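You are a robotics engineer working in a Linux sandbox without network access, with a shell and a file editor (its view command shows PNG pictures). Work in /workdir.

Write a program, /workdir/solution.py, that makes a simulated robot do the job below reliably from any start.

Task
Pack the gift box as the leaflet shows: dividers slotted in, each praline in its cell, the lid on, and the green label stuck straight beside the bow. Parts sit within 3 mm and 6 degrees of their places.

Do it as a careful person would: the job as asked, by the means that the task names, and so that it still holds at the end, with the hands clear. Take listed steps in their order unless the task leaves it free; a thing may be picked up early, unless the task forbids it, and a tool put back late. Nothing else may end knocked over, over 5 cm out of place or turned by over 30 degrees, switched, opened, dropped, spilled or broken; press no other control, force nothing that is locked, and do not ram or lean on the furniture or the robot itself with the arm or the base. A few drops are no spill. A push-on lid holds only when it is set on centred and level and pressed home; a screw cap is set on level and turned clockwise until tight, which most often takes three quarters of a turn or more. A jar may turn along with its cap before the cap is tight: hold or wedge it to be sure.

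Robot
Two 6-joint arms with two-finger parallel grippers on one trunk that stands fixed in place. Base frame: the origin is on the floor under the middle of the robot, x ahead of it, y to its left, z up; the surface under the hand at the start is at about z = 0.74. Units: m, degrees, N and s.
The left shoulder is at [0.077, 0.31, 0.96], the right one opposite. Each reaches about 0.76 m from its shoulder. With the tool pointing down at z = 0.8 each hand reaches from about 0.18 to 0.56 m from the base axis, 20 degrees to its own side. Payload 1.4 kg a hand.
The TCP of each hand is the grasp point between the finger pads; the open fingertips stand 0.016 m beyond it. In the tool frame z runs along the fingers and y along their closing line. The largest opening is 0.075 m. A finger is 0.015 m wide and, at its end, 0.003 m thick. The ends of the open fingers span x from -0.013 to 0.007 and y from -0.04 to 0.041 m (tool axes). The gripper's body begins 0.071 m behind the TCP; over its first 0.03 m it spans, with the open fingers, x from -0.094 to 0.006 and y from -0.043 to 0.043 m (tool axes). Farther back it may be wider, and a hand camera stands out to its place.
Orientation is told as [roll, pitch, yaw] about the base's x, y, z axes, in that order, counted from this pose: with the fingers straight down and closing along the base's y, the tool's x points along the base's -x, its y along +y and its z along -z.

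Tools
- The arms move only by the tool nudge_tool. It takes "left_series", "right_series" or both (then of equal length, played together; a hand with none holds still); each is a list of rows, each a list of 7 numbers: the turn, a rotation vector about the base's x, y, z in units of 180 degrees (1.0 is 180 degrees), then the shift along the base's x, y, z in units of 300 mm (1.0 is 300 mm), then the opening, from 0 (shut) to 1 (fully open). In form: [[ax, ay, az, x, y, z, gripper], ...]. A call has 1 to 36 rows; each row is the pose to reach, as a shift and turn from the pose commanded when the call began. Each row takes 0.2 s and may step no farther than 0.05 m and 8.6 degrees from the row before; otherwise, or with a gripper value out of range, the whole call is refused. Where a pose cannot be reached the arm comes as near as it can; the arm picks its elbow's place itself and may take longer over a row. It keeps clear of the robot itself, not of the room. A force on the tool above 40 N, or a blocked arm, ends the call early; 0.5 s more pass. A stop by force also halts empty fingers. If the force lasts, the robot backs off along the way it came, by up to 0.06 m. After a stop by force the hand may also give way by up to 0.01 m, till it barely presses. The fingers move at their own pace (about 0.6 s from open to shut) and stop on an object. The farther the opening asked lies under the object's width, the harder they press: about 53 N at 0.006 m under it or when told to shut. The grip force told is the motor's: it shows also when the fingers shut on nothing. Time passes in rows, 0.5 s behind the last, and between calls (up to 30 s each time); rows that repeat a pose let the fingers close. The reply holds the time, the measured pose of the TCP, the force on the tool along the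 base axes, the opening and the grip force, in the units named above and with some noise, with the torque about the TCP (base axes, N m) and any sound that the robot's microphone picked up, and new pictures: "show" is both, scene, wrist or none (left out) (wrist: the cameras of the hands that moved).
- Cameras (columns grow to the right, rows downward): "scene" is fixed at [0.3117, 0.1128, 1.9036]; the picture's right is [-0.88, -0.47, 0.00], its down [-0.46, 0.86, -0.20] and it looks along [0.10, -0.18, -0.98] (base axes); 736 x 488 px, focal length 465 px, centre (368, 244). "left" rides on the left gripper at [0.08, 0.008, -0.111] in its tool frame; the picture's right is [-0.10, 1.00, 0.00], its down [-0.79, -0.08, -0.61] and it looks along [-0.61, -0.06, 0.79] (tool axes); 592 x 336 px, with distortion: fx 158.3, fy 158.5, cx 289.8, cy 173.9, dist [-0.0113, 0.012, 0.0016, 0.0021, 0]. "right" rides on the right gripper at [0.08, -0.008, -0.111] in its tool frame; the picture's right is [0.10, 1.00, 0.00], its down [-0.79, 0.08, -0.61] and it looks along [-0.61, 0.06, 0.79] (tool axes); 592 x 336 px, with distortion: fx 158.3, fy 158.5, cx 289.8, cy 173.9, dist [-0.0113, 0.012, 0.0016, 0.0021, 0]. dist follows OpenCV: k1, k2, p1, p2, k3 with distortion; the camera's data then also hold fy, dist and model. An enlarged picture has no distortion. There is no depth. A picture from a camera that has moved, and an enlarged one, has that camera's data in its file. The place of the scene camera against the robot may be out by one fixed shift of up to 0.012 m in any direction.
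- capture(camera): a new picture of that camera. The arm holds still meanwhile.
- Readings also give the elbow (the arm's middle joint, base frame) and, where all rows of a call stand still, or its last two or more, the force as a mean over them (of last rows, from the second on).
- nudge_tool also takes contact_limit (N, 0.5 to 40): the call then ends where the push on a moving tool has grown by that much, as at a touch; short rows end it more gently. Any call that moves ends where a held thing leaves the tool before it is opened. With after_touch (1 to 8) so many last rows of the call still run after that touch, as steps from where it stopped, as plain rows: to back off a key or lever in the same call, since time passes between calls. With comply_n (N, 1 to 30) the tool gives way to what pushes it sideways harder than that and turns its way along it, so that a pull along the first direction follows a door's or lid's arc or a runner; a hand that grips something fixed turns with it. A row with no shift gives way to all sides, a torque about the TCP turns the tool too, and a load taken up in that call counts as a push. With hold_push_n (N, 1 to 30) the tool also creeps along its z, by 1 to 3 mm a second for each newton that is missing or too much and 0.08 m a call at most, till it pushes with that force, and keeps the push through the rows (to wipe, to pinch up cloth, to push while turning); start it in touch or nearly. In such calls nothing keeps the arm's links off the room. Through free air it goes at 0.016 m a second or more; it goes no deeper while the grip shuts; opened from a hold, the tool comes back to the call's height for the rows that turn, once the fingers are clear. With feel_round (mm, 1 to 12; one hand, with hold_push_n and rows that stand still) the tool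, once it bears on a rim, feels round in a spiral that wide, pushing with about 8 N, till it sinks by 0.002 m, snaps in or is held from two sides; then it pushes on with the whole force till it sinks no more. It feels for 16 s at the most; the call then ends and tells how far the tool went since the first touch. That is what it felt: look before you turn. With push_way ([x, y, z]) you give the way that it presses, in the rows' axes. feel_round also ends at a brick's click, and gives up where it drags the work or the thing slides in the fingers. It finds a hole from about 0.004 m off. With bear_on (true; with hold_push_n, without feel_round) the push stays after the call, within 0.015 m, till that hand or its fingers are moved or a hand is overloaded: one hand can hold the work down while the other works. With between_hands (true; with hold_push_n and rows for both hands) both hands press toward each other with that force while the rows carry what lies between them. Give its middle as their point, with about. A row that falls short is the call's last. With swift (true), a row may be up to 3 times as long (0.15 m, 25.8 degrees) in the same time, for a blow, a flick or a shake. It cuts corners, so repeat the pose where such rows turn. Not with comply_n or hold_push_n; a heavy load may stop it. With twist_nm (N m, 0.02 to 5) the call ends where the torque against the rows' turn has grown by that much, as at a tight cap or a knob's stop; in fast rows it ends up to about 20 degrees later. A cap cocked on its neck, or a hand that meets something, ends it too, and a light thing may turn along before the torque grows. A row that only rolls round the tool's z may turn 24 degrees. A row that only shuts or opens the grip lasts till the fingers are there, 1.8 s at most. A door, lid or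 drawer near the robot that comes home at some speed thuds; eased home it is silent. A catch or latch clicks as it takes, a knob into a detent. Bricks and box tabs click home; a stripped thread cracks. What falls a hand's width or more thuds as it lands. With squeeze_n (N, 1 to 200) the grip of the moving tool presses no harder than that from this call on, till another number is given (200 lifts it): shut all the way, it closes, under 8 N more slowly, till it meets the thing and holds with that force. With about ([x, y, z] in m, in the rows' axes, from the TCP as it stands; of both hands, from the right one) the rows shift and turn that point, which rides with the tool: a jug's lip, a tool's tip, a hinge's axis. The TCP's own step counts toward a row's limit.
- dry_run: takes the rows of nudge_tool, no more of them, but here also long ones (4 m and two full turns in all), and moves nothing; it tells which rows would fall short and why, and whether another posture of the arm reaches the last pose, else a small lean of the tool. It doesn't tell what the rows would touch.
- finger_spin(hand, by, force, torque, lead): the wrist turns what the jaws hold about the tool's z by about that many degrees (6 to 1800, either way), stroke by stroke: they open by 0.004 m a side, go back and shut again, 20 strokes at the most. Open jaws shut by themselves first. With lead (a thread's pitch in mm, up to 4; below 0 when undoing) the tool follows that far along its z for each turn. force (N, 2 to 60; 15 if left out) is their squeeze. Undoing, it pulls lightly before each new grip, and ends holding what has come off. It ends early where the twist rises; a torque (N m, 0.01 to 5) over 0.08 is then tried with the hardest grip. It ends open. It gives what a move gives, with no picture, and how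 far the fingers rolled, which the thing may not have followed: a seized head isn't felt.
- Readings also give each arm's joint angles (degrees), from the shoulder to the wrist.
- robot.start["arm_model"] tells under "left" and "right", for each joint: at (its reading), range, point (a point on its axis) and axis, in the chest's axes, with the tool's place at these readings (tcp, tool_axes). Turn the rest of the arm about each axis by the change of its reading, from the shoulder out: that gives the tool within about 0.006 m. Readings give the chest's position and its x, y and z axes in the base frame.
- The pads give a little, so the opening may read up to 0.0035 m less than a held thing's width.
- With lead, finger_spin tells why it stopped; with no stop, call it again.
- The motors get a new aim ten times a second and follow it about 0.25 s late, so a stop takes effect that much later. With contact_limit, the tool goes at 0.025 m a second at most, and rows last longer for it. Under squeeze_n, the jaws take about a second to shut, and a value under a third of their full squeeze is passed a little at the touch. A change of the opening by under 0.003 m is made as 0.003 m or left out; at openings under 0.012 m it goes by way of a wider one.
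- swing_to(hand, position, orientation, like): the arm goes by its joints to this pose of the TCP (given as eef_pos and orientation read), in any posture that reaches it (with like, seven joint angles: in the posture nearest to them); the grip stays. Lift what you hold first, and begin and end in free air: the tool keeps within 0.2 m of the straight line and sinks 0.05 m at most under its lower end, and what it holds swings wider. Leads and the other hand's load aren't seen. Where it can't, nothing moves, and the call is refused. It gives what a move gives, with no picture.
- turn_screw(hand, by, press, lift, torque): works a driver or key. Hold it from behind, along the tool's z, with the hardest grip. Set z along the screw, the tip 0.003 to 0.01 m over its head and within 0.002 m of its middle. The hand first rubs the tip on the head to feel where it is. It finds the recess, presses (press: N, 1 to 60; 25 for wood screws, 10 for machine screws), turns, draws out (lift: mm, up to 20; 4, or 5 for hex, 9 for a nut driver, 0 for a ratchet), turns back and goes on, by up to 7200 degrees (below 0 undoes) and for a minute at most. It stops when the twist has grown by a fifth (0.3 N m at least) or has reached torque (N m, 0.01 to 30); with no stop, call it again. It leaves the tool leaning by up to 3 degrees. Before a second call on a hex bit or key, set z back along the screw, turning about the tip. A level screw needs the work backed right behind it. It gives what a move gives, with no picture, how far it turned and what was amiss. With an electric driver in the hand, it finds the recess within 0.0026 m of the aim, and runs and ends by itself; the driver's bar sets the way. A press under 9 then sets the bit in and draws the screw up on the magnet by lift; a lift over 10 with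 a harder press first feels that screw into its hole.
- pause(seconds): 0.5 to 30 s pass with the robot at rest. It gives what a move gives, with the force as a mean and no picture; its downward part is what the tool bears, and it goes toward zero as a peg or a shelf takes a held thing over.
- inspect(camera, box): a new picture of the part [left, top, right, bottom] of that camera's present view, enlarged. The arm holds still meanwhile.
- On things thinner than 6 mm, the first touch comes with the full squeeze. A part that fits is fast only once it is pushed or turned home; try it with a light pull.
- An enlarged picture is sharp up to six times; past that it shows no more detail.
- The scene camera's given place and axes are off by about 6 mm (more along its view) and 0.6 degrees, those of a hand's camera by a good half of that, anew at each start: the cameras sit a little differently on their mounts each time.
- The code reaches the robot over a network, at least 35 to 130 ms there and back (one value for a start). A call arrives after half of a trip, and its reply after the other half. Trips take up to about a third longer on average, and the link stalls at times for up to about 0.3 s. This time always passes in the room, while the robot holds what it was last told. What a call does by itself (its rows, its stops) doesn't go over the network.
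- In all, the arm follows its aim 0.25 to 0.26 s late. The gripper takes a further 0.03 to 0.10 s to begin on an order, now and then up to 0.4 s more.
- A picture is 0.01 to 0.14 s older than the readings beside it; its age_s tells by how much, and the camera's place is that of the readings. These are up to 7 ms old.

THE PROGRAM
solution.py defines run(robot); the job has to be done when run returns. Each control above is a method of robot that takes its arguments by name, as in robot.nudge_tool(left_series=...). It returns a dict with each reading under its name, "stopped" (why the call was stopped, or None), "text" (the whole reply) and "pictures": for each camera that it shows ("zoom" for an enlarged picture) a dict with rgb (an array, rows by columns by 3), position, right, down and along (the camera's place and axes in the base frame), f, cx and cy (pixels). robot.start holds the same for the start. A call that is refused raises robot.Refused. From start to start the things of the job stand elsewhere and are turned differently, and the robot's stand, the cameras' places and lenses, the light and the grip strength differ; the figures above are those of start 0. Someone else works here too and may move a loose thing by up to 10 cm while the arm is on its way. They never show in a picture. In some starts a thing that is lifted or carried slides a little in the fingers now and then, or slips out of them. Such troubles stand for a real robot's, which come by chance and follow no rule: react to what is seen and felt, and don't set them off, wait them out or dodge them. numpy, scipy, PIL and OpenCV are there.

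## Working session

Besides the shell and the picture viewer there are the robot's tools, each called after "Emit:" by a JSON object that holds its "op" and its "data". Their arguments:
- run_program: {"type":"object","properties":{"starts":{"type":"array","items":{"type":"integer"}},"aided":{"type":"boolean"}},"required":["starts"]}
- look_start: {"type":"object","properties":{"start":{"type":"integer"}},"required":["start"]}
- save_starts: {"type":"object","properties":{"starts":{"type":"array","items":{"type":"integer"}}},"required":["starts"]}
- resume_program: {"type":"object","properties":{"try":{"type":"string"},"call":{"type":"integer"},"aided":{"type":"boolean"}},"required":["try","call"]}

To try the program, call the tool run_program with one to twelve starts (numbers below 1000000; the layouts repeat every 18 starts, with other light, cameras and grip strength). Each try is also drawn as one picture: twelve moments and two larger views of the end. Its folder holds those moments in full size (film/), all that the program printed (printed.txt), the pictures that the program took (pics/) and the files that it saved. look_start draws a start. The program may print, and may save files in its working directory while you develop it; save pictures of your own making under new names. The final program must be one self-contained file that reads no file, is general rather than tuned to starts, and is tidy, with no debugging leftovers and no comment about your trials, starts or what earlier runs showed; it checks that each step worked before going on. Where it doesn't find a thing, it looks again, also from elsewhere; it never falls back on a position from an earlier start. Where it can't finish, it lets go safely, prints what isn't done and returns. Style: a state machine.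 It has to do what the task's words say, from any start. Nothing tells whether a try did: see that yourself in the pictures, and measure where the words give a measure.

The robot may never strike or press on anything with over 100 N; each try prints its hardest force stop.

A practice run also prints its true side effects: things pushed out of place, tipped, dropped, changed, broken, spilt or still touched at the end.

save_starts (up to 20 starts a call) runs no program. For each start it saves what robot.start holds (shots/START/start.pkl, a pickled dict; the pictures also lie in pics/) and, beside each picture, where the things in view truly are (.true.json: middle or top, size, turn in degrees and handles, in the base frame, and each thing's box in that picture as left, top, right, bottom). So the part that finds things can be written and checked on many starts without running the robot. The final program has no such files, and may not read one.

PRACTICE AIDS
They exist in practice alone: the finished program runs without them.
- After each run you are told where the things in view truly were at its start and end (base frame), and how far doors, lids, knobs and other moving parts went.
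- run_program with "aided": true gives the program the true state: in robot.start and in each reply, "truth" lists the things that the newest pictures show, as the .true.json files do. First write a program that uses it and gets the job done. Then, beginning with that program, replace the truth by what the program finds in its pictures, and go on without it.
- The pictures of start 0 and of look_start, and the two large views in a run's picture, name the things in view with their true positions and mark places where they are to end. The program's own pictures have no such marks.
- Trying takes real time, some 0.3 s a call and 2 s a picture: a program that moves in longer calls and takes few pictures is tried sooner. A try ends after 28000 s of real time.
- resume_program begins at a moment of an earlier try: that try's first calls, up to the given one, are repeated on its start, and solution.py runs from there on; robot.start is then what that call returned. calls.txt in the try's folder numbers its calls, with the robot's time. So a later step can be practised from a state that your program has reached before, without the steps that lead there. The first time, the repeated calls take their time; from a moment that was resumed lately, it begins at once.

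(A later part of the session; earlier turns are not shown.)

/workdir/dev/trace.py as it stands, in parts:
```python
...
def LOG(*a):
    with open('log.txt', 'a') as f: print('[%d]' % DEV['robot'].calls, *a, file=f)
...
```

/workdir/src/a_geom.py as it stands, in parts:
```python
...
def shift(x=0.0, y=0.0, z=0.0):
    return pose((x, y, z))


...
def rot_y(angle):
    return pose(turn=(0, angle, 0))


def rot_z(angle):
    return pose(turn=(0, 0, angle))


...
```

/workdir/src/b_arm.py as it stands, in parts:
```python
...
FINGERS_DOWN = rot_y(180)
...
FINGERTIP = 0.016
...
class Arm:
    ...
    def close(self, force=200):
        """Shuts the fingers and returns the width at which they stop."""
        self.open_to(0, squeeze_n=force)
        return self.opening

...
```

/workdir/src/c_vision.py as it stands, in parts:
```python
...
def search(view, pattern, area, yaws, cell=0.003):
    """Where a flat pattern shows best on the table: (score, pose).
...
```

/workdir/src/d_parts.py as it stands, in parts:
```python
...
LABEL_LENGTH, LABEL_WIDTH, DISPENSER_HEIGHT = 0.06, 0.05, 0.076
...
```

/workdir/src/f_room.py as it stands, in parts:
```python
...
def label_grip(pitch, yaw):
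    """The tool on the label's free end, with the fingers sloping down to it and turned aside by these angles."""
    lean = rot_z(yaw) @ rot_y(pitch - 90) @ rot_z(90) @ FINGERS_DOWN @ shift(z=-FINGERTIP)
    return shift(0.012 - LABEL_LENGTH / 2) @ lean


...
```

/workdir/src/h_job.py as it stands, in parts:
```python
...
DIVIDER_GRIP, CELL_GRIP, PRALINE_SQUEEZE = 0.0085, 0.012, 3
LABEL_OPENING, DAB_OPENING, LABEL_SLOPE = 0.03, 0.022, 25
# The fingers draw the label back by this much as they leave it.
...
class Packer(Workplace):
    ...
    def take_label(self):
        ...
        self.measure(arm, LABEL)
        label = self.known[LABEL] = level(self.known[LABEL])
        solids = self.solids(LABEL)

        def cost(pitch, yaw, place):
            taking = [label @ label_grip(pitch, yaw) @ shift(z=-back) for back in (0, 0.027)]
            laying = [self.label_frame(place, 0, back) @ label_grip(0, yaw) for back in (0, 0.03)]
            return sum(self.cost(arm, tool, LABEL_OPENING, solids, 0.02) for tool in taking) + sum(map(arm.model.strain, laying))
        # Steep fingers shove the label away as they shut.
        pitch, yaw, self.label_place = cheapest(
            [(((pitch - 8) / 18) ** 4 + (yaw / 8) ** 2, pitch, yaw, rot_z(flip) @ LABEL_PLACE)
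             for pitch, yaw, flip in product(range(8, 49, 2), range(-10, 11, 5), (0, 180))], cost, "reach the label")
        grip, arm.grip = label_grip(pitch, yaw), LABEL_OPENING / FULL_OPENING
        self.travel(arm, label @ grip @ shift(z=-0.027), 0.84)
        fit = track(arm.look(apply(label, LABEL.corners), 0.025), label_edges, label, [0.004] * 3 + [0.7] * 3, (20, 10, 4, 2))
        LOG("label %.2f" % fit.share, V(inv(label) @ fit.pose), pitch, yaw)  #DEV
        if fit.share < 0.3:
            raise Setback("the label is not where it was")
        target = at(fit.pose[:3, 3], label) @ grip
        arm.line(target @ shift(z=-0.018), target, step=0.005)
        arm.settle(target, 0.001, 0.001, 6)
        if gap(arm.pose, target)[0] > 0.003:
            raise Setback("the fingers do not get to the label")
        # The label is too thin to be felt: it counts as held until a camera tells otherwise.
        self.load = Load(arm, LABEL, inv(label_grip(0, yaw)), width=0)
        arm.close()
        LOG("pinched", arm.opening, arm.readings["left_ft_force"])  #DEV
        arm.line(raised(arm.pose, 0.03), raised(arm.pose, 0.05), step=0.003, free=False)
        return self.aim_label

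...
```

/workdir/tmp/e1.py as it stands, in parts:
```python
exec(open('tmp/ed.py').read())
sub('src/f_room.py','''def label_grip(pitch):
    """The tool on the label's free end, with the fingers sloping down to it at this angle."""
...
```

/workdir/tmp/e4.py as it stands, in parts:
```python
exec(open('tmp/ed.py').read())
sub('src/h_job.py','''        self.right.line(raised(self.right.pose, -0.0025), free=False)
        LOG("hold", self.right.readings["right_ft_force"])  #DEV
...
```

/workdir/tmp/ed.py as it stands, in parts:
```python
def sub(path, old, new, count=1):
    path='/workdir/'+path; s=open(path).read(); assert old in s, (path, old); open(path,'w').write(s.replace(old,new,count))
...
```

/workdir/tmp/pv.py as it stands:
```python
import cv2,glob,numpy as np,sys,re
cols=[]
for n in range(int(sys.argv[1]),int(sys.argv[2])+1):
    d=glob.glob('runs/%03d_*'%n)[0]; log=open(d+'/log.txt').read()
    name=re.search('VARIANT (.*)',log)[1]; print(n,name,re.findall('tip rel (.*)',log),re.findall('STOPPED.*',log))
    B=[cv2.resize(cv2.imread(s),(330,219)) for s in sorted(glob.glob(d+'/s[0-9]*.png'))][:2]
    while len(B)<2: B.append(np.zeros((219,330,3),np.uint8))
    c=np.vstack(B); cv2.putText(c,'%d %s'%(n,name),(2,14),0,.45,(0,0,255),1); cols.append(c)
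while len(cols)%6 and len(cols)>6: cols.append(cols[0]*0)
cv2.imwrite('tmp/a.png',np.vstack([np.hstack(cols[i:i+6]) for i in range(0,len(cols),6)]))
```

View /workdir/tmp/a.png

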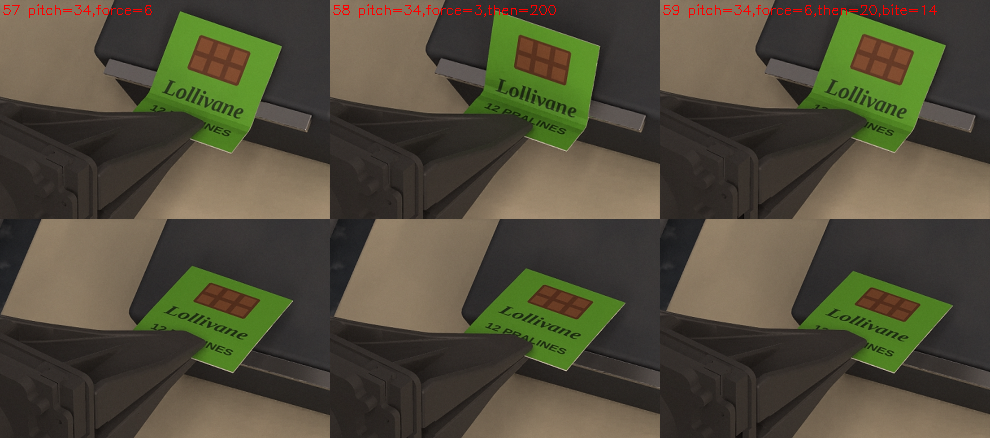

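```bash
cd /workdir && python - <<'EOF'
exec(open('tmp/ed.py').read())
sub('src/f_room.py','''    """The tool on the label's free end, with the fingers sloping down to it and turned aside by these angles."""
    lean = rot_z(yaw) @ rot_y(pitch - 90) @ rot_z(90) @ FINGERS_DOWN @ shift(z=-FINGERTIP)
    return shift(0.012 - LABEL_LENGTH / 2) @ lean''','''    """The tool on the label's free end. Sloping fingers shove the label ahead as they shut, so they bite deeper."""
    lean = rot_z(yaw) @ rot_y(pitch - 90) @ rot_z(90) @ FINGERS_DOWN @ shift(z=-FINGERTIP)
    return shift(0.012 + 0.004 * np.sin(np.radians(pitch)) - LABEL_LENGTH / 2) @ lean''')
sub('src/h_job.py','''        # Steep fingers shove the label away as they shut.
''','')
sub('src/h_job.py','''        arm.close()
        LOG("pinched"''','''        arm.close(GENTLE_SQUEEZE)
        arm.close()
        LOG("pinched"''')
sub('src/h_job.py','LABEL_OPENING, DAB_OPENING, LABEL_SLOPE = 0.03, 0.022, 25','LABEL_OPENING, DAB_OPENING, LABEL_SLOPE, GENTLE_SQUEEZE = 0.03, 0.022, 25, 6')
EOF
sed -n 152,460p src/h_job.py
```

```text
    def calibrate_right(self):
        self.calibrate(self.right)
        return self.choose

    def calibrate_left(self):
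        self.calibrate(self.left)
        return self.choose

    def survey_near(self):
        self.rack_home = self.find(RACK)
        for point in ((0.3, -0.03), (0.46, 0.0)):
            self.note_pralines(self.overview(self.right, point))
        self.find(LID)
        return self.choose

    def survey_far(self):
        self.find(LABEL)
        for point in LOOKOUTS[Praline][:4]:
            self.note_pralines(self.overview(self.left, point))
        LOG([(p.kind.name[0], V(p.pose)[:2]) for p in self.loose])  #DEV
        return self.choose

    def box_astray(self):
        """Whether the open box is still to be brought to its working place, or has left it."""
        if self.box_place is None or BOX not in self.known:
            return not self.closed
        distance, angle = gap(self.known[BOX], self.box_place)
        return distance > 0.035 or angle > 12

    def take_box(self):
        """Takes the box by a wall to carry it to a free place that suits both arms."""
        arm, box, solids = self.right, self.known[BOX], self.solids(BOX)
        x, y, yaw = WORK_POSE
        places = [(norm([dx / 0.04, dy / 0.05, turn / 20]) ** 2, pose((x + dx, y + dy, TABLE), UP * (yaw + turn)))
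                  for dx, dy, turn in product(np.arange(-0.015, 0.05, 0.015), np.arange(-0.06, 0.1, 0.015), range(-10, 31, 10))]
        obstacles = self.solids(BOX, *self.packed)[1:]
        place = cheapest(places, lambda frame: 3 * crowding(clearance(frame, footprint(BOX), obstacles), 0.05)
                         + self.cell_cost(frame @ CELLS[5].pose @ round_grip(-90, 15, CELL_GRIP)), "find room for the box")
        spots, depth = ((0,), 0.007) if self.slotted else ((-PITCH / 2, PITCH / 2), 0.012)
        grips = [(tilt / 60, shift(y=side * (BOX_WIDTH - WALL) / 2) @ plate_grip(along, BOX_HEIGHT - depth, tilt, turn), place @ rot_z(flip))
                 for side, along, tilt, turn, flip in product((-1, 1), spots, range(0, 41, 10), (0, 180), (0,) if self.slotted else (0, 180))]
        grip, goal = cheapest(grips, lambda grip, goal: sum(self.cost(arm, frame @ grip, WALL_OPENING, solids, 0.004)
                                                            for frame in (box, goal)), "take the box")
        self.approach(arm, BOX, grip, WALL_OPENING)
        pinch(arm, WALL, "box")
        self.load, self.box_place = Load(arm, BOX, inv(grip), goal), place
        return self.set_box

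    def set_box(self):
        arm, load = self.right, self.load
        self.travel(arm, load.tool(raised(load.goal, 0.012)), 0.79)
        self.known[BOX] = load.pose
        self.measure(arm, BOX)
        arm.line(load.goal @ inv(self.known[BOX]) @ arm.pose, step=0.004, free=False)
        self.known[BOX] = self.box_place
        self.let_go(arm, WALL_OPENING)
        self.unchecked += self.packed
        self.measure(arm, BOX)
        return self.choose

    # ------------------------------------------------------------------------ dividers

    def divider_grip(self, divider, rack):
        """The best way to move a divider: (cost, (grip, its place in the box's frame))."""
        arm, solids = self.right, self.solids(divider)
        spots = (-PITCH / 2, PITCH / 2) if divider is LONG_DIVIDER else (-0.016, -0.012, 0.012, 0.016)
        grips = [(tilt, plate_grip(along, DIVIDER_GRIP, tilt, turn))
                 for along, tilt, turn in product(spots, range(-10, 36, 5), (0, 180))]
        options = [(abs(tilt) / 40 + arm.model.strain(rack @ divider.slot @ grip), grip, divider.place @ rot_z(flip))
                   for tilt, grip in grips for flip in (0, 180)]
        return best_of(options, lambda grip, place: self.cost(arm, self.known[BOX] @ place @ grip, 0.008, solids, 0.005))

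    def take_divider(self):
        """Draws the next divider out of the rack; a rack that was pulled near is first pushed back with it."""
        arm, divider, rack = self.right, DIVIDERS[len(self.slotted)], self.known[RACK]
        push_back = self.rack_pulled and divider is not LONG_DIVIDER
        cost, way = self.divider_grip(divider, self.rack_home if push_back else rack)
        LOG("divider", round(cost, 2))  #DEV
        if cost > 2 and push_back:
            self.rack_home = blend(self.rack_home, rack, 0.25)
            raise Setback("the rack cannot be pushed all the way back")
        if cost > 2:
            return self.pull_rack
        grip, place = way
        self.approach(arm, RACK, divider.slot @ grip, PLATE_OPENING)
        pinch(arm, DIVIDER_THICKNESS, "divider")
        if push_back:
            self.slide_rack(self.rack_home)
            self.rack_pulled = False
        self.load = Load(arm, divider, inv(grip), place)
        arm.line(raised(arm.pose, 0.012), step=0.003, free=False)
        return self.show_divider

    def slide_rack(self, goal):
        """Slides the rack by the divider in the fingers. The arm yields to its friction, so it aims further."""
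        arm, aim = self.right, self.right.pose
        held = inv(aim) @ self.known[RACK]
        for _ in range(4):
            left = (goal[:3, 3] - self.known[RACK][:3, 3]) * (1, 1, 0)
            LOG("rack left", left * 1e3, arm.readings["right_ft_force"])  #DEV
            if norm(left) < 0.007:
                break
            aim = pose(left) @ aim
            if gap(aim, pose(left) @ arm.pose)[0] > 0.025:
                break
            arm.line(aim, step=0.005, free=False)
            self.known[RACK] = arm.pose @ held
            self.measure(arm, RACK)
        arm.line(arm.pose, free=False)

    def pull_rack(self):
        """Pulls the rack by a short divider, just far enough to bring the next divider within reach."""
        arm, rack, solids = self.right, level(self.known[RACK]), self.solids(RACK)[1:]
        wanted, *others = DIVIDERS[len(self.slotted):]
        ways = [(other, *self.divider_grip(other, rack)) for other in others]
        grip = cheapest([(cost + 30 * abs(other.slot[1, 3]), other.slot @ way[0]) for other, cost, way in ways if way],
                        lambda _: 0, "reach the rack")
        goals = [(np.hypot(x, y) / 0.1, rack @ shift(x, y)) for x, y in product(np.arange(-0.12, -0.02, 0.015), np.arange(-0.06, 0.07, 0.02))]
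        goal = cheapest(goals, lambda goal: self.divider_grip(wanted, goal @ shift(0.008))[0] + arm.model.strain(goal @ grip)
                        + crowding(clearance(goal, footprint(RACK), solids), 0.02), "bring the rack within reach")
        LOG("pull", V(inv(rack) @ goal))  #DEV
        self.approach(arm, RACK, grip, PLATE_OPENING)
        pinch(arm, DIVIDER_THICKNESS, "divider")
        self.rack_pulled = wanted is LONG_DIVIDER
        self.slide_rack(goal)
        self.let_go(arm, PLATE_OPENING)
        self.measure(arm, RACK)
        return self.choose

    def show_divider(self):
        """The left camera measures from the side how the divider sits in the right hand."""
        arm, eye, load, divider = self.right, self.left, self.load, self.load.thing
        point = np.array(SHOW_POINT)
        sideways = [(0, load.tool(pose(point, UP * (eye.model.azimuth(point) + turn)))) for turn in (-90, 90)]
        self.travel(arm, cheapest(sideways, arm.model.strain, "show a divider"))
        self.travel(eye, eye.facing(point, 64) @ shift(0.035, 0, -0.15), alone=False)
        view = eye.look(apply(load.pose, cuboid(*divider.size)), 0.02)
        plate = track(view, divider.edges, load.pose, (0.01, 0.006, 0.01, 1, 10, 2), (40, 24, 12, 6, 3, 2))
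        fingers = track(view, pinching_edges, at(load.tool(plate.pose)[:3, 3], arm.pose),
                        (0.008, 0.0003, 0.008, 0.2, 1, 0.2), (20, 12, 6, 3, 2))
        grip = inv(plate.pose) @ fingers.pose
        LOG("shown %.2f %.2f" % (plate.share, fingers.share), V(grip @ load.held), V(inv(arm.pose) @ fingers.pose))  #DEV
        if min(plate.share, fingers.share) < 0.5:
            raise Setback("the divider is not seen clearly in the fingers")
        load.held = inv(at(grip[:3, 3] * (1, 0, 1), rot_y(rotation_vector(grip @ load.held)[1]) @ inv(load.held)))
        return self.insert_divider

    def insert_divider(self):
        """Dips one end under the rim, feels the wall with it and slides the divider down into its guides."""
        arm, load, divider = self.right, self.load, self.load.thing
        way = np.sign(apply(inv(load.held), arm.mount[:3, 3])[0])
        outward = -np.sign(apply(inv(self.known[BOX] @ load.goal), arm.model.shoulder)[1])
        rise, dip, clear, press = (14, 5, -7, 4.5) if divider is LONG_DIVIDER else (6.5, 3, -4, 2.5)

        def tool(push, depth, rise=0, side=0):
            """Millimetres: the leading end's push and depth under the rim, the other end's rise, the side step."""
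            end = shift(way * (divider.length / 2 + push / 1e3), outward * side / 1e3, BOX_HEIGHT - FLOOR - depth / 1e3)
            slant = rot_y(way * np.degrees(rise / 1e3 / divider.length))
            return load.tool(self.known[BOX] @ load.goal @ end @ slant @ shift(-way * divider.length / 2))

        def standing():
            return (inv(self.known[BOX] @ load.goal) @ load.pose)[:3, 3]
        if divider is LONG_DIVIDER:
            self.hover(arm, BOX, lambda: tool(40, -25, rise))
        self.hover(arm, BOX, lambda: tool(clear, -12, rise))
        arm.settle(tool(clear, -5, rise), 0.0008)
        arm.line(tool(clear, dip, rise), tool(2.5, dip, rise), tool(press, dip, rise), tool(press, 6, 2), step=0.002, free=False)
        self.measure(arm, BOX)
        push = way * standing()[0] * 1e3 - 0.3
        # Pressing down bends the arm outward, so the divider enters the guides' funnels from the inner side.
        arm.settle(tool(push, 7, side=-0.7), 0.0006, 0.001, 4)
        LOG("entered", V(inv(self.known[BOX] @ load.goal) @ load.pose), way, outward)  #DEV
        arm.line(tool(push, 12, side=-0.7), tool(push, 19, side=0.7), step=0.0008, free=False)
        LOG("swept", V(inv(self.known[BOX] @ load.goal) @ load.pose), arm.readings["right_ft_force"])  #DEV
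        for depth, allowed in ((22, 0.008), (30, 0.004)):
            arm.line(tool(push, depth), step=0.003, free=False)
            LOG("height", V(inv(self.known[BOX] @ load.goal) @ load.pose), arm.readings["right_ft_force"])  #DEV
            if standing()[2] > allowed:
                raise Setback("a divider stands %.0f mm high" % (standing()[2] * 1e3))
        self.let_go(arm, 0.008)
        self.slotted.append(divider)
        return self.choose

    # ------------------------------------------------------------------------ pralines

    def cell_cost(self, tool):
        """What it costs the right hand to work in a cell, which may lie near the robot's base."""
        return self.cost(self.right, tool, CELL_OPENING, [ROBOT_BASE])

    def open_cells(self):
        """The empty cells of the row that is being filled."""
        empty = [cell for cell in CELLS if cell not in self.packed]
        return {cell.kind: cell for cell in empty if cell.pose[1, 3] == empty[0].pose[1, 3]}

    def access(self, arm, praline, grip, opening, solids):
        """What it costs to get at a loose praline with this grip, and to see it on the way."""
        frame, above = grounded(praline.pose), lookout(arm, praline, grip)
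        sight = np.linspace(frame[:3, 3] + UP * 0.02, (above @ arm.mount)[:3, 3], 8)[2:]
        hidden = min(solid.distance(sight).min() for solid in solids) < 0.013
        failures = sum(distance < 0.04 and angle < 25 for distance, angle in (gap(above, tool) for tool in self.failed))
        closing = np.vstack([hand_spheres(part * opening) for part in (1, 0.85, 0.7, 0.55)])
        return crowding(clearance(frame @ grip, closing, solids), 0.007) + 3 * hidden + 2 * failures

    def fetch_grip(self, arm, praline):
        """The best grip to bring a loose praline near: (cost, (grip, no place in the box))."""
        solids, frame = self.solids(praline), praline.pose
        radial = arm.model.azimuth(frame[:3, 3]) - yaw_of(frame)
        grips = [(abs(tilt - 15) / 40 + abs(wrap(direction - radial)) / 150,
                  round_grip(direction, tilt, 0.004 if praline.toppled else 0.007))
                 for direction, tilt in product(praline.directions(radial), range(-30 * praline.toppled, 51, 5))]
        return best_of([(cost + arm.model.strain(frame @ grip) + righting(inv(grip) @ praline.lean)[0], grip, None)
                        for cost, grip in grips],
                       lambda grip, _: self.access(arm, praline, grip, PRALINE_OPENING, solids))

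    def raking_grip(self, arm, praline):
        """The best way to lay the shut fingers over a praline's far edge: (cost, (grip, the pull))."""
        solids, frame, pulls = self.solids(praline), grounded(praline.pose), []
        azimuth = arm.model.azimuth(frame[:3, 3])
        for turn, length in product(range(-60, 61, 20), (0.03, 0.045, 0.06)):
            pull = pose(apply(rot_z(azimuth + turn), (-length, 0, 0)))
            path = np.linspace(frame[:3, 3], (pull @ frame)[:3, 3], 4)[1:]
            room = min(solid.distance(path).min() for solid in solids[1:]) - Praline.size[0] / 2
            pulls.append((abs(turn) / 100 + crowding(room, 0.02) + max(arm.model.radius(path[-1]) - EASY_REACH, 0) / 0.03, pull))
        grips = [((0.02 - beyond) / 0.01 + abs(abs(roll) - 90) / 60, hook_grip(azimuth - yaw_of(frame) + turn, tilt, roll, beyond))
                 for turn, tilt, roll, beyond in product(range(-20, 21, 10), range(54, 76, 3), (-105, -90, -75, 75, 90, 105),
                                                         (0.018, 0.012, 0.005))]
        grips = [(cost + arm.model.strain(frame @ grip), grip) for cost, grip in grips]
        return best_of([(cost + extra, grip, pull) for cost, grip in grips for extra, pull in pulls],
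                       lambda grip, pull: self.access(arm, praline, grip, 0.0, solids)
                       + self.cost(arm, pull @ frame @ grip, 0.0, solids), 0.3)

    def packing_grip(self, arm, praline):
        """The best grip to put a praline into its cell: (cost, (grip, its place in the box's frame))."""
        solids, kind, box = self.solids(praline), praline.kind, self.known[BOX]
        cell, options = self.open_cells()[kind], []
        for cost, grip in cell_grips(CELL_GRIP) if not praline.toppled else ():
            placing = cost + self.cell_cost(box @ cell.pose @ grip)
            options += [(placing + arm.model.strain(praline.pose @ rot_z(turn) @ grip), rot_z(turn) @ grip, cell.pose @ rot_z(-turn))
                        for turn in np.arange(0, 360 * np.isfinite(placing), kind.period or 15)]
        return best_of([(cost + abs(wrap(heading(-(praline.pose @ grip)[:3, 0]) - arm.model.azimuth(praline.pose[:3, 3]))) / 150, grip, place)
                        for cost, grip, place in options],
                       lambda grip, _: self.access(arm, praline, grip, PRALINE_OPENING, solids))

    def take_praline(self):
        """Takes a staged praline for its cell, or else the handiest one that the row needs."""
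        needed = [praline for praline in self.loose if praline.kind in self.open_cells()]
        if not needed:
            return self.search_praline
        options = [(arm.model.radius(praline.pose[:3, 3]) / 0.1 + extra, arm, praline, plan)
                   for praline in needed for arm in (self.left, self.right)
                   for extra, plan in ((0, self.fetch_grip), (6, self.raking_grip))]
        options += [(-9, self.right, praline, self.packing_grip) for praline in needed if praline.staged]
        best = best_of(options, lambda arm, praline, plan: plan(arm, praline)[0])[1]
        if not best:
            self.loose = [praline for praline in self.loose if praline not in needed]
            raise Setback("there is no way to reach a praline")
        arm, praline, plan = best
        if plan == self.raking_grip:
            return partial(self.rake_praline, arm, praline)
        grip, place = self.close_in(arm, praline, plan, PRALINE_OPENING)
        arm.line(raised(praline.pose @ grip, 0.02), raised(praline.pose @ grip, 0.001), step=0.008)
        arm.settle(praline.pose @ grip, 0.001, 0.0015, 6)
        self.grasp(arm, praline, grip, place)
        self.loose.remove(praline)
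        return self.choose

    def grasp(self, arm, praline, grip, place=None):
        """Shuts the fingers on a praline, which centres it between them."""
        pinch(arm, Praline.size[0], "praline", PRALINE_SQUEEZE)
        held = inv(grip)
        held[::2, 3] = (inv(arm.pose) @ praline.pose)[::2, 3]
        self.load = Load(arm, praline, held @ praline.lean if place is None else held, place)

    def close_in(self, arm, praline, plan, opening):
        """Hovers over a loose praline until a look shows it under the fingers. Returns the planned way."""
        arm.grip = opening / FULL_OPENING
        cost, way = plan(arm, praline)
        for _ in range(6):
            self.attempt, toppled = [lookout(arm, praline, way[0])], praline.toppled
            self.travel(arm, *self.attempt, 0.79)
            moved = self.measure_praline(arm, praline)
            crowded = self.cost(arm, grounded(praline.pose) @ way[0], opening, self.solids(praline), 0.007) > cost + 0.5
            if crowded or praline.toppled != toppled or gap(arm.pose, lookout(arm, praline, way[0]))[1] > 12:
                cost, way = plan(arm, praline)
            if not way:
                raise Setback("there is no grip on the %s praline" % praline.kind.name)
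            distance, angle = gap(arm.pose, lookout(arm, praline, way[0]))
            if moved < 0.012 and distance < 0.02 and angle < 12:
                LOG("take", arm.name, plan.__name__, "%.2f" % cost, V(way[0]))  #DEV
                return way
        raise Setback("the %s praline keeps moving" % praline.kind.name)

    def rake_praline(self, arm, praline):
        """Draws a praline that offers no grip to a better place with the fingertips."""
        grip, pull = self.close_in(arm, praline, self.raking_grip, 0.0)
        target = praline.pose @ grip
        arm.settle(raised(target, 0.015), 0.002, 0.003, 3)
        arm.line(target, pull @ target, step=0.003, free=False)
        LOG("raked", V(pull), V(inv(pull @ target) @ arm.pose), arm.readings[arm.name + "_ft_force"])  #DEV
        arm.line(raised(arm.pose, 0.035), step=0.008)
        before, praline.pose = praline.pose, pull @ praline.pose
        self.measure_praline(arm, praline)
        if gap(before, praline.pose)[0] < 0.01:
            raise Setback("the %s praline does not come nearer" % praline.kind.name)
        return self.choose

    def look_down(self, frame, height):
        """Brings the right camera straight over a place in the box, and measures the box."""
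```

```bash
cd /workdir && cat src/g_cell.py
```

```text
# ---------------------------------------------------------------------------- the workplace

WORK_AREA = (0.2, 0.84, -0.72, 0.55)
PRALINE_AREA = (0.2, 0.84, -0.3, 0.55)
TRAVEL_HEIGHTS = (0.79, 0.8, 0.81, 0.82, 0.84, 0.87, 0.91)
# Where on the table the cameras are aimed, in this order, to search for each thing.
LOOKOUTS = {BOX: ((0.44, -0.12), (0.33, -0.25), (0.45, 0.05), (0.55, -0.2)),
            RACK: ((0.52, -0.42), (0.44, -0.52), (0.6, -0.32)),
            LID: ((0.6, -0.08), (0.5, -0.2), (0.6, 0.08), (0.38, 0.05)),
            PACKAGE: ((0.36, -0.14), (0.44, -0.04), (0.4, -0.26)),
            LABEL: ((0.52, 0.38), (0.44, 0.44), (0.58, 0.28)),
            Praline: ((0.52, 0.26), (0.36, 0.32), (0.36, 0.08), (0.5, 0.08), (0.66, 0.2), (0.6, 0.0),
                      (0.46, 0.0), (0.3, -0.03), (0.46, -0.2), (0.28, -0.25), (0.26, 0.18), (0.6, 0.4))}


def grounded(frame):
    """A measured frame, lifted onto the table if the arm's sag makes it seem to lie lower."""
    return raised(frame, max(TABLE - frame[2, 3], 0))


def resting_pose(arm):
    return arm.facing((0.3, 0.4 * arm.model.side, 0.95), 10)


@dataclass
class Load:
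    """What a hand holds: the thing, its frame in the tool's frame and where it is meant to go."""
    arm: Arm
    thing: object
    held: np.ndarray
    goal: object = None
    width: float = None

    def __post_init__(self):
        self.width = self.arm.opening if self.width is None else self.width

    @property
    def present(self):
        return self.arm.grip == 0 and self.arm.opening > 0.6 * self.width - 0.0003

    @property
    def pose(self):
        return self.arm.pose @ self.held

    def tool(self, frame):
        return frame @ inv(self.held)


class Workplace:
    """The two arms, what they know of the things on the table, and how they look and get about."""

    def __init__(self, robot):
        readings = dict(robot.start)
        self.left, self.right = Arm(robot, readings, "left"), Arm(robot, readings, "right")
        self.known = {}
        self.loose, self.packed, self.slotted = [], [], []
        self.parked, self.load, self.missing = set(), None, None

    def solids(self, *without):
        """Everything that the hands must keep clear of, but for the things named."""
        def whole(shape, frame):
            if shape is BOX:
                return box_walls(frame)
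            if shape is LABEL:
                return [Solid(at((*apply(frame, (0.038, 0, 0))[:2], TABLE), frame), (0.14, 0.12, DISPENSER_HEIGHT))]
            extra = [Solid(frame, (BOW, 0.02, shape.size[2] + 0.02))] if shape in (LID, PACKAGE) else []
            return [Solid(frame, shape.size)] + extra
        solids = [TABLE_TOP, ROBOT_BASE]
        for shape, frame in self.known.items():
            solids += whole(shape, frame) if shape not in without else []
        for divider in DIVIDERS:
            holder, frame = (BOX, divider.place) if divider in self.slotted else (RACK, divider.slot)
            if holder in self.known and holder not in without and divider not in without:
                solids.append(Solid(self.known[holder] @ frame, divider.size))
        frames = [praline.pose for praline in self.loose if praline not in without]
        frames += [self.known[BOX] @ cell.pose for cell in self.packed if BOX in self.known and cell not in without]
        return solids + [Solid(frame, Praline.size, 0.0145) for frame in frames]

    def cost(self, arm, tool, opening, solids, wanted=0.012):
        strain = arm.model.strain(tool)
        return strain if np.isinf(strain) else strain + crowding(clearance(tool, hand_spheres(opening), solids), wanted)

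    def travel(self, arm, target, lowest=0.81, alone=True):
        """Goes up, across by the joints and down again, as low as the hand and its load stay clear."""
        if alone:
            self.park(self.right if arm is self.left else self.left)
        self.parked.discard(arm.name)
        spheres, solids, start = hand_spheres(round(arm.opening, 3)), self.solids(), arm.pose
        if self.load and self.load.arm is arm:
            spheres, solids = np.vstack([spheres, footprint(self.load.thing, self.load.held)]), self.solids(self.load.thing)
        for height in [height for height in TRAVEL_HEIGHTS if height >= lowest]:
            above, over = (raised(end, max(height - end[2, 3], 0)) for end in (start, target))
            up, down = arm.model.line(start, above, 0.02), arm.model.line(over, target, 0.02)
            count = int(max(np.abs(down[0] - up[-1]).max() / 5, gap(above, over)[0] / 0.04)) + 1
            across = np.linspace(up[-1], arm.model.line(over, over, 1)[0], count + 1)
            # The farther the arm reaches out, the more it sags on its way.
            if all(clearance(tool, spheres, solids) > 0.012 + 0.12 * max(arm.model.radius(tool[:3, 3]) - 0.45, 0)
                   for tool in map(arm.model.forward, across)):
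                break
        arm.follow([*up, *across[1:], *down])

    def park(self, arm):
        if arm.name not in self.parked:
            self.travel(arm, resting_pose(arm), 0.84, alone=False)
            self.parked.add(arm.name)

    def viewpoint(self, arm, point, distance, tilt=0, turn=0):
        """A pose from which the camera sees a point this far ahead of the fingers."""
        solids = self.solids()
        options = [(extra / 30, arm.facing(point, tilt + extra, turn) @ shift(z=-distance)) for extra in range(0, 64, 4)]
        return cheapest(options, lambda tool: self.cost(arm, tool, FULL_OPENING, solids, 0.04), "look from there")

    def overview(self, arm, point, distance=0.24):
        """Goes to take a wide picture of the table around a point."""
        self.travel(arm, self.viewpoint(arm, (*point[:2], TABLE), distance))
        return arm.look(apply(arm.pose, [(x, y, 0.24) for x in (0.1, -0.14) for y in (-0.27, 0.27)]), 0)

    def arm_for(self, point):
        return self.left if point[1] > 0.04 and self.left.calibrated else self.right

    def recognise(self, view, shape, area, yaw=0):
        """The fit of a thing that stands somewhere in this area, if the picture shows it."""
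        score, guess = search(view, shape.pattern, area, np.arange(-90, 90, 4) + yaw)
        guess = raised(guess, DISPENSER_HEIGHT if shape is LABEL else 0)
        fit = track(view, shape.edges, guess, [0.015] * 3 + [4] * 3, (24, 12, 6, 3, 2))
        LOG("recognise", shape.name, "%.2f %.2f" % (score, fit.share), V(fit.pose))  #DEV
        return fit if fit.share > shape.share and score + 0.6 * fit.share > 0.82 else None

    def find(self, shape):
        """Searches the table for a thing, beginning where it was last seen."""
        last = self.known.get(shape)
        for point in ([] if last is None else [last[:2, 3]]) + list(LOOKOUTS[shape]):
            view = self.overview(self.arm_for(point), point)
            fit = self.recognise(view, shape, WORK_AREA, 0 if last is None else yaw_of(last))
            if fit:
                self.known[shape], self.missing = level(fit.pose), None
                return self.known[shape]
        raise Setback("the %s is not to be seen" % shape.name)

    def measure(self, arm, shape, view=None):
        """Measures a known thing from where the arm is. Returns how far it is from where it was."""
        last = self.known[shape]
        view = view or arm.look(apply(last, shape.corners))
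        fit = track(view, shape.edges, last, [0.005] * 3 + [1.5] * 3, (16, 8, 4, 2, 2))
        LOG("measure", shape.name, "%.2f" % fit.share, V(fit.pose))  #DEV
        if fit.share < 0.55 or gap(fit.pose, last)[0] > 0.005:
            afresh = self.recognise(view, shape, around(last[:3, 3], 0.12), yaw_of(last))
            fit = afresh if afresh and afresh.share > fit.share + 0.1 else fit
        if fit.share < shape.share:
            self.missing = shape
            raise Setback("the %s is not where it was" % shape.name)
        self.known[shape], self.missing = fit.pose, None
        return norm(apply(fit.pose, shape.corners) - apply(last, shape.corners), axis=1).max()

    def hover(self, arm, shape, target):
        """Goes to target(), a pose that depends on where a thing is, until a look shows the thing there."""
        for _ in range(5):
            self.travel(arm, target())
            if self.measure(arm, shape) < 0.008:
                return
        raise Setback("the %s keeps moving" % shape.name)

    def approach(self, arm, shape, grip, opening):
        """Brings the open fingers to a grip on a known thing, after a last look from just above."""
        arm.grip = opening / FULL_OPENING
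        self.hover(arm, shape, lambda: raised(self.known[shape] @ grip, 0.03))
        target = self.known[shape] @ grip
        arm.line(raised(target, 0.016), step=0.008)
        arm.settle(raised(target, 0.016), 0.003, 0.004, 3)
        arm.line(raised(target, 0.001), step=0.004)
        arm.settle(target, 0.001, 0.0012, 4)

    def let_go(self, arm, opening, rise=0.04):
        if self.load and not self.load.present:
            raise Setback("the hand has lost what it held")
        self.load, width = None, arm.opening
        arm.open_to(max(opening, width + LEAST_OPENING))
        LOG("opened", width, arm.opening)  #DEV
        if arm.opening < width + LEAST_OPENING / 2:
            arm.open_to(width + 2 * LEAST_OPENING)
        arm.line(raised(arm.pose, 0.015), raised(arm.pose, rise), step=0.008)

    def note_pralines(self, view, area=PRALINE_AREA):
        """Brings the list of loose pralines up to date for the part of the table in this picture."""
        def shown(point):
            pixels = view.project(cuboid(0.04, 0.04, 0.025) + point)
            return (area[0] < point[0] - 0.01 < area[1] - 0.02 and area[2] < point[1] - 0.01 < area[3] - 0.02
                    and view.holds(pixels, 4).all() and view.sample(view.clear, pixels[None]).all())
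        solids = [Solid(frame, (*shape.size[:2], 1)) for shape, frame in self.known.items() if shape in (BOX, RACK)]
        fresh = []
        for _, point, kind in sorted(((*spot, kind) for kind in KINDS for spot in kind.spots(view, area)),
                                     key=lambda spot: -spot[0]):
            if (all(solid.distance(point[None])[0] > 0.006 for solid in solids)
                    and all(norm(point - other.pose[:3, 3]) > 0.02 for other in fresh)):
                same = [old for old in self.loose if old.kind is kind and norm(point - old.pose[:3, 3]) < 0.018]
                fresh.append(same[0] if same and same[0] not in fresh else Praline(kind, pose(point)))
        self.loose = fresh + [old for old in self.loose if not shown(old.pose[:3, 3])
                              and all(gap(old.pose, new.pose)[0] > 0.022 for new in fresh)]

    def measure_praline(self, arm, praline):
        """Measures a loose praline from close by. Returns how far it is from where it was."""
        last, kind = praline.pose, praline.kind
        view = arm.look(apply(last, cuboid(*praline.size)), 0.03)
        near = [point for _, point in kind.spots(view, around(last[:3, 3], 0.04))]
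        point = min(near, key=lambda point: norm(point - last[:3, 3]), default=last[:3, 3])
        heights = last[2, 3] + np.array([0, 0.005, -0.005, 0.012, -0.012])
        fit = kind.locate(view, point, heights, yaw_of(last))
        LOG("praline", kind.name, len(near), "%.2f t%d" % (fit.share, tilt_of(fit.pose)), V(fit.pose))  #DEV
        if fit.share < 0.55:
            self.loose.remove(praline)
            self.note_pralines(self.overview(arm, last[:2, 3], 0.2))
            raise Setback("the %s praline is not where it was" % kind.name)
        praline.lay(fit.pose)
        self.loose = [other for other in self.loose if other is praline or gap(other.pose, praline.pose)[0] > 0.02]
        return gap(praline.pose, last)[0]

    def calibrate(self, arm):
        """Learns the arm's camera and joints from its own fingers and from five looks at the box."""
        side = arm.model.side
        arm.open_to(FULL_OPENING)
        self.travel(arm, at((0.36, 0.1 * side, 1.0), rot_y(-15) @ FINGERS_DOWN))
        balance_colours(arm)
        for point in ((0.25, 0.22), (0.27, 0.36), (0.26, 0.08), (0.3, 0.48)):
            self.travel(arm, at((point[0], point[1] * side, 0.88), FINGERS_DOWN))
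            if calibrate_mount(arm):
                break
        else:
            raise Setback("the fingertips are not seen clearly")
        first = BOX not in self.known
        box = self.find(BOX) if first else self.known[BOX]
        box, sightings = at((*box[:2, 3], TABLE), level(box)), []
        for tilt, turn in ((10, 0), (30, -50), (5, 55), (35, 35), (5, -35)):
            self.travel(arm, self.viewpoint(arm, box[:3, 3], 0.21, tilt, turn) @ shift(x=0.03))
            view = arm.look(apply(box, BOX.corners), 0.03)
            fit = self.recognise(view, BOX, around(box[:3, 3], 0.12), yaw_of(box))
            if fit:
                sightings.append((arm.model.inverse(view.tool) - arm.offsets, inv(view.tool) @ fit.pose, fit.covariance))
        if len(sightings) >= 4:
            box, error = calibrate_joints(arm, sightings, box, (0.03, 0.03, 5) if first else (0.003, 0.003, 0.5))
            LOG("calibrated", arm.name, arm.offsets, V(box), "%.1f" % (error * 1e3))  #DEV
            self.known[BOX], arm.calibrated = box, error < 0.004
        if not arm.calibrated:
            raise Setback("the looks at the box do not agree")
```

```bash
cd /workdir && python - <<'EOF'
import glob,re
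seen=set(); tot=0
for d in sorted(glob.glob('runs/*_start*')):
    try: L=open(d+'/log.txt').read().splitlines()
    except: continue
    st=None; t=None
    for i,l in enumerate(L):
        m=re.search(r'STATE (\w+) (\S+)',l)
        if m: st,t=m[1],m[2]
        if 'STOPPED' in l and 'left the tool' in l:
            s=int(d.split('start')[1]); print(d[5:],s%18,st,t,l[:7], [x for x in L[i:i+6] if 'TEXT' in x][:2][-1][:90] if any('TEXT' in x for x in L[i:i+6]) else '')
EOF
```

```text
030_start32 14 place_praline 737.1 [324] S [324] TEXT stopped in row 17 (right hand): the held thing left the tool; the commanded pos
031_start38 2 centre_praline 846.6 [370] S [370] TEXT stopped in row 4 (right hand): the held thing left the tool; the commanded pose
031_start38 2 centre_praline 872.3 [386] S [386] TEXT stopped in row 4 (right hand): the held thing left the tool; the commanded pose
031_start38 2 centre_praline 899.3 [402] S [402] TEXT stopped in row 4 (right hand): the held thing left the tool; the commanded pose
035_start105 15 stage_praline 1116.9 [495] S [495] TEXT stopped in row 5 (left hand): the held thing left the tool; the commanded pose 
035_start106 16 stage_praline 1335.5 [577] S [577] TEXT stopped in row 4 (left hand): the held thing left the tool; the commanded pose 
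035_start106 16 stage_praline 1385.2 [595] S [595] TEXT stopped in row 4 (left hand): the held thing left the tool; the commanded pose 
035_start90 0 place_praline 1151.1 [507] S [507] TEXT stopped in row 14 (right hand): the held thing left the tool; the commanded pos
035_start90 0 take_praline 1379.2 [621] S [621] TEXT stopped in row 1 (right hand): the held thing left the tool; the commanded pose
035_start90 0 stage_praline 1425.6 [638] S [638] TEXT stopped in row 19 (right hand): the held thing left the tool; the commanded pos
035_start93 3 stage_praline 1005.0 [442] S [442] TEXT stopped in row 6 (left hand): the held thing left the tool; the commanded pose 
035_start95 5 place_praline 984.7 [476] S [476] TEXT stopped in row 4 (right hand): the held thing left the tool; the commanded pose
035_start96 6 centre_praline 727.1 [319] S [319] TEXT stopped in row 4 (right hand): the held thing left the tool; the commanded pose
035_start96 6 centre_praline 847.9 [381] S [381] TEXT stopped in row 4 (right hand): the held thing left the tool; the commanded pose
035_start96 6 centre_praline 1505.5 [689] S [689] TEXT stopped in row 1 (right hand): the held thing left the tool; the commanded pose
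038_start106 16 place_praline 996.7 [405] S [405] TEXT stopped in row 4 (right hand): the held thing left the tool; the commanded pose
039_start111 3 place_praline 1107.0 [473] S [473] TEXT stopped in row 9 (right hand): the held thing left the tool; the commanded pose
039_start124 16 place_praline 820.3 [357] S [357] TEXT stopped in row 7 (right hand): the held thing left the tool; the commanded pose
043_start345 3 set_lid 233.3 [81] ST [81] TEXT stopped in row 8 (right hand): the held thing left the tool; the commanded pose 
048_start167 5 stage_praline 1306.0 [578] S [578] TEXT stopped in row 4 (left hand): the held thing left the tool; the commanded pose 
048_start174 12 set_box 103.7 [38] ST [38] TEXT stopped in row 7 (right hand): the held thing left the tool; the commanded pose 
```

```bash
cd /workdir && sed -n 459,660p src/h_job.py
```

```text
    def look_down(self, frame, height):
        """Brings the right camera straight over a place in the box, and measures the box."""
        arm, solids = self.right, self.solids()
        leans = [(abs(tilt + 15) / 20, rot_z(turn) @ rot_y(-tilt) @ FINGERS_DOWN)
                 for turn, tilt in product((-110, -90, -70, 70, 90, 110), range(-20, 6, 5))]
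        above = cheapest([(cost, frame @ pose(UP * height - apply(lean, arm.mount[:3, 3])) @ lean) for cost, lean in leans],
                         lambda tool: self.cost(arm, self.known[BOX] @ tool, CELL_OPENING, solids), "look into the box")
        self.hover(arm, BOX, lambda: self.known[BOX] @ above)

    def look_at(self, kind, place):
        """Looks straight down at a place in the box. Returns a praline that shows there, in the box's frame."""
        self.look_down(place, 0.165)
        frame = self.known[BOX] @ place
        view = self.right.look(apply(frame, cuboid(*Praline.size)), 0.018)
        fit = kind.locate(view, frame[:3, 3], [frame[2, 3]], yaw_of(frame), True)
        for _, point in kind.spots(view, around(frame[:3, 3], 0.02)) if fit.share < 0.6 else ():
            other = kind.locate(view, point, frame[2, 3] + np.array([0, 0.016, 0.024]), yaw_of(frame))
            fit = other if other.share > fit.share else fit
        LOG("look at", kind.name, "%.2f t%d" % (fit.share, tilt_of(fit.pose)), V(inv(frame) @ fit.pose))  #DEV
        return Praline(kind).lay(inv(self.known[BOX]) @ fit.pose) if fit.share > 0.5 else None

    def search_box(self, kinds):
        """Looks for a stray praline of these kinds in the cells and on top of them. Returns the next state."""
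        self.right.grip = 1.0
        self.look_down(np.eye(4), 0.21)
        box = self.known[BOX]
        view = self.right.look(apply(box, BOX.corners), 0.03)
        floor = cuboid(0.01, 0.01, 0.0)
        taken = [cell.pose for cell in CELLS if cell not in self.packed
                 and view.sample(view.mask("gold"), view.project(apply(box @ cell.pose, floor))[None]).mean() < 0.5]
        for kind in kinds:
            sighted = [shift(*apply(inv(box), point)[:2], FLOOR) for _, point in kind.spots(view, around(box[:3, 3], 0.13))]
            known = taken + [cell.pose for cell in self.packed if cell.kind is kind]
            for place in taken + [place for place in sighted if all(gap(place, other)[0] > 0.012 for other in known)
                                  and (np.abs(place[:2, 3]) < np.array(BOX.size[:2]) / 2 + 0.005).all()]:
                stray = self.look_at(kind, place)
                cell = stray and seat_of(stray)
                if stray and not cell:
                    return partial(self.lift_stray, stray)
                if cell and cell not in self.packed:
                    self.unchecked.append(cell if cell.kind is kind else Praline(kind, cell.pose))
                    self.lost = None
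                    return self.choose
        return None

    def search_praline(self):
        """Looks for missing pralines: in the box, where one was lost, and then all over the table."""
        def count():
            return sum(praline.kind in wanted for praline in self.loose + self.packed)
        wanted = [self.lost[0].kind] if self.lost else list(self.open_cells())
        before, state = count(), self.search_box(wanted)
        if state:
            return state
        for point in ([self.lost[1]] if self.lost else []) + list(LOOKOUTS[Praline]):
            self.note_pralines(self.overview(self.arm_for(point), point))
            if count() > before:
                self.lost = None
                return self.choose
        self.lost = None
        raise Setback("a praline is not to be seen")

    def lift_stray(self, stray):
        """Takes a praline out of the box that has toppled or lies on top of the others."""
        arm, solids, place, frame = self.right, self.solids(), stray.pose, self.known[BOX] @ stray.pose
        body, options = apply(stray.lean, stray.kind.body), []
        for direction in np.r_[stray.directions(0), np.arange(0, 360, 90) - yaw_of(place)]:
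            across = body @ rot_z(direction)[:3, 1]
            for tilt, height, margin, slide in product((0, 15), np.arange(0.004, 0.017, 0.003), (0.001, 0.002, 0.004, 0.007),
                                                       (0, -0.004, 0.004)):
                missed = np.ptp(across) - np.ptp(across[body[:, 2] > height + 0.001])
                grip = rot_z(direction) @ shift(slide, (across.min() + across.max()) / 2) @ round_grip(0, tilt, height)
                options.append(((np.ptp(across) + height + abs(slide)) / 0.008 + missed / 0.001 + 0.002 / margin,
                                grip, np.ptp(across) + 2 * margin))
        grip, opening = cheapest(options, lambda grip, opening: self.cell_cost(frame @ grip) + crowding(
            clearance(frame @ grip, hand_spheres(opening), solids) + 0.001, 0.003), "get a praline out of the box")
        LOG("stray", V(place), V(grip), opening)  #DEV
        self.approach(arm, BOX, place @ grip, opening)
        stray.pose = self.known[BOX] @ place
        self.grasp(arm, stray, grip)
        self.lost = None
        self.unchecked += [cell for cell in self.packed if gap(cell.pose, place)[0] < 0.036 and cell not in self.unchecked]
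        arm.line(raised(arm.pose, 0.03), step=0.005, free=False)
        return self.choose

    def stage_praline(self):
        """Sets the praline down on a free spot, upright and turned so that the right hand can pack it."""
        load, solids = self.load, self.solids()
        arm, praline = load.arm, load.thing
        lean = rot_y(-righting(load.held)[1]) @ FINGERS_DOWN
        body = apply(lean @ load.held, praline.kind.body)
        lowest = min(body[:, 2].min(), apply(lean, hand_spheres(0)[:, :3])[:, 2].min() - 0.002)
        setting = shift(*-body[:, :2].mean(0), -lowest) @ lean

        def land(tool):
            praline.lay(tool @ load.held).pose[2, 3] = TABLE
            praline.lean = praline.lean if praline.toppled else np.eye(4)
            return praline

        def cost(tool):
            total = self.cost(arm, tool, PRALINE_OPENING, solids)
            return total if np.isinf(total) or land(tool).toppled else total + self.packing_grip(self.right, praline)[0]
        points = np.array([(x, y, TABLE) for x, y in product(np.arange(0.25, 0.5, 0.03), np.arange(-0.06, 0.16, 0.03))])
        rooms = np.min([solid.distance(points) for solid in solids[1:]], axis=0) - Praline.size[0] / 2
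        tool = cheapest([(norm(point[:2] - STAGE) / 0.1 + crowding(room, 0.045) + abs(turn) / 100,
                          pose(point, UP * (arm.model.azimuth(point) + turn)) @ setting)
                         for point, room in zip(points, rooms) for turn in range(-90, 91, 15 if praline.kind.flats else 30)],
                        cost, "set a praline down", 0.4)
        LOG("stage", V(tool @ load.held), righting(load.held))  #DEV
        self.travel(arm, raised(tool, 0.012), 0.79)
        arm.line(raised(tool, 0.002), step=0.004, free=False)
        land(arm.pose).staged = True
        self.let_go(arm, PRALINE_OPENING, 0.03)
        self.loose.append(praline)
        return self.choose

    def place_praline(self):
        """Looks at the box and at the praline in the fingers, and sets the praline into its cell."""
        load, arm, kind = self.load, self.right, self.load.thing.kind
        cell = self.open_cells()[kind]

        def tool(height, inward=0.0):
            """The praline this high over its cell's floor, and this far toward the long divider."""
            aim = -self.drift - (0, kind.drift + np.sign(cell.pose[1, 3]) * inward)
            return load.tool(self.known[BOX] @ shift(*aim, height) @ load.goal)
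        self.hover(arm, BOX, lambda: tool(BOX_HEIGHT + 0.004, 0.002))
        frame = load.pose @ inv(load.goal) @ cell.pose
        view, spread = arm.look(apply(frame, cuboid(*Praline.size)), 0.02), (0.0005, 0.004, 0.0007, 3, 0.3, 2 if kind.flats else 0.1)
        fit = max((kind.fit(view, frame, spread, on_gold=on_gold) for on_gold in (False, True)), key=lambda fit: fit.share)
        LOG("in hand %.2f" % fit.share, V(inv(frame) @ fit.pose))  #DEV
        if fit.share > 0.55:
            # Small readings are half noise.
            slip = apply(inv(frame), fit.pose[:3, 3])
            load.held = inv(arm.pose) @ at(apply(frame, slip - np.clip(slip / 2, -0.0008, 0.0008)), load.pose)
        arm.settle(tool(BOX_HEIGHT + 0.001, 0.002), 0.001, 0.002, 5)
        # The joints' play keeps the praline a little on the side that it came from.
        arm.line(tool(0.023, 0.002), tool(0.019, -0.0005), tool(0.0045, -0.0005), step=0.003)
        arm.settle(tool(0.0035, -0.0005), 0.0006, 0.0015)
        LOG("release", V(inv(self.known[BOX] @ cell.pose) @ load.pose), TRUE(self, cell))  #DEV
        if gap(arm.pose, tool(0.0035))[0] > 0.004:
            raise Setback("the %s praline does not go into its cell" % kind.name)
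        # A wider opening would wedge the fingers in the cell.
        self.let_go(arm, CELL_OPENING)
        self.unchecked.append(cell)
        return partial(self.check_praline, learn=0.3)

    def check_praline(self, learn=0.0):
        """Looks straight down into a cell. What a praline just set in is off by corrects the aim for the next."""
        cell = self.unchecked[0]
        praline = self.look_at(cell.kind, cell.pose)
        self.packed = [other for other in self.packed if other is not cell]
        if not (praline and seat_of(praline)):
            self.lost = self.unchecked.pop(0), apply(self.known[BOX], cell.pose[:3, 3])
            if praline:
                return partial(self.lift_stray, praline)
            raise Setback("the %s praline is not in its cell" % cell.kind.name)
        off = inv(cell.pose) @ praline.pose
        turn = wrap(yaw_of(off), cell.kind.period) if cell.kind.period else 0
        LOG("check", cell.kind.name, V(off), TRUE(self, cell))  #DEV
        self.drift += learn * np.clip(off[:2, 3], -0.002, 0.002)
        if cell not in CELLS or abs(turn) > 40:
            return partial(self.lift_praline, off)
        if norm(off[:2, 3]) > min(0.0019 + 0.0003 * self.tries[cell], 0.0028) or abs(turn) > 4:
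            return partial(self.centre_praline, off)
        self.packed.append(self.unchecked.pop(0))
        return self.choose

    def pinch_in_cell(self, off):
        """Takes the praline that is being checked by its top. Returns the tool's pose in its frame."""
        arm, cell = self.right, self.unchecked[0]
        turn = wrap(yaw_of(off), cell.kind.flats) if cell.kind.flats else 0
        # The end walls are higher than the dividers and leave the fingers less room.
        end = np.trunc(cell.pose[0, 3] / (2 * PITCH))
        frame = cell.pose @ pose((np.clip(0.6 * off[0, 3], -0.0008, 0.0008) - 0.0007 * end, off[1, 3], 0), UP * turn)
        grip = cheapest(cell_grips(CELL_GRIP + 0.0015), lambda grip: self.cell_cost(self.known[BOX] @ frame @ grip),
                        "reach into a cell")
        self.approach(arm, BOX, frame @ grip, CELL_OPENING - 0.002 * abs(end))
        pinch(arm, Praline.size[0], "praline", PRALINE_SQUEEZE)
        reached = inv(self.known[BOX] @ frame) @ arm.pose
        LOG("in cell", V(reached @ inv(grip)))  #DEV
        return at((grip[0, 3], *reached[1:3, 3]), grip)

    def centre_praline(self, off):
        """Moves a praline that sits badly to the middle of its cell."""
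        cell = self.unchecked[0]
        self.tries[cell] += 1
        if self.tries[cell] > 4:
            self.tries[cell] = 3
            raise Setback("the %s praline does not stay in the middle of its cell" % cell.kind.name)
        grip = self.pinch_in_cell(off)
        self.right.settle(self.known[BOX] @ shift(*-(self.drift + (0, cell.kind.drift)) / 2, 0.0005) @ cell.pose @ grip, 0.0005, 0.0012)
        self.let_go(self.right, self.right.opening + 0.004)
        return self.check_praline

    def lift_praline(self, off):
        """Takes a praline out of a cell in which it does not belong as it is."""
        arm, grip = self.right, self.pinch_in_cell(off)
        kind = self.unchecked.pop(0).kind
        turn = yaw_of(off) - wrap(yaw_of(off), kind.flats) if kind.flats else 0
        self.load = Load(arm, Praline(kind, arm.pose @ inv(grip)), inv(grip) @ rot_z(turn))
        arm.line(raised(arm.pose, 0.03), step=0.005, free=False)
        return self.choose
```

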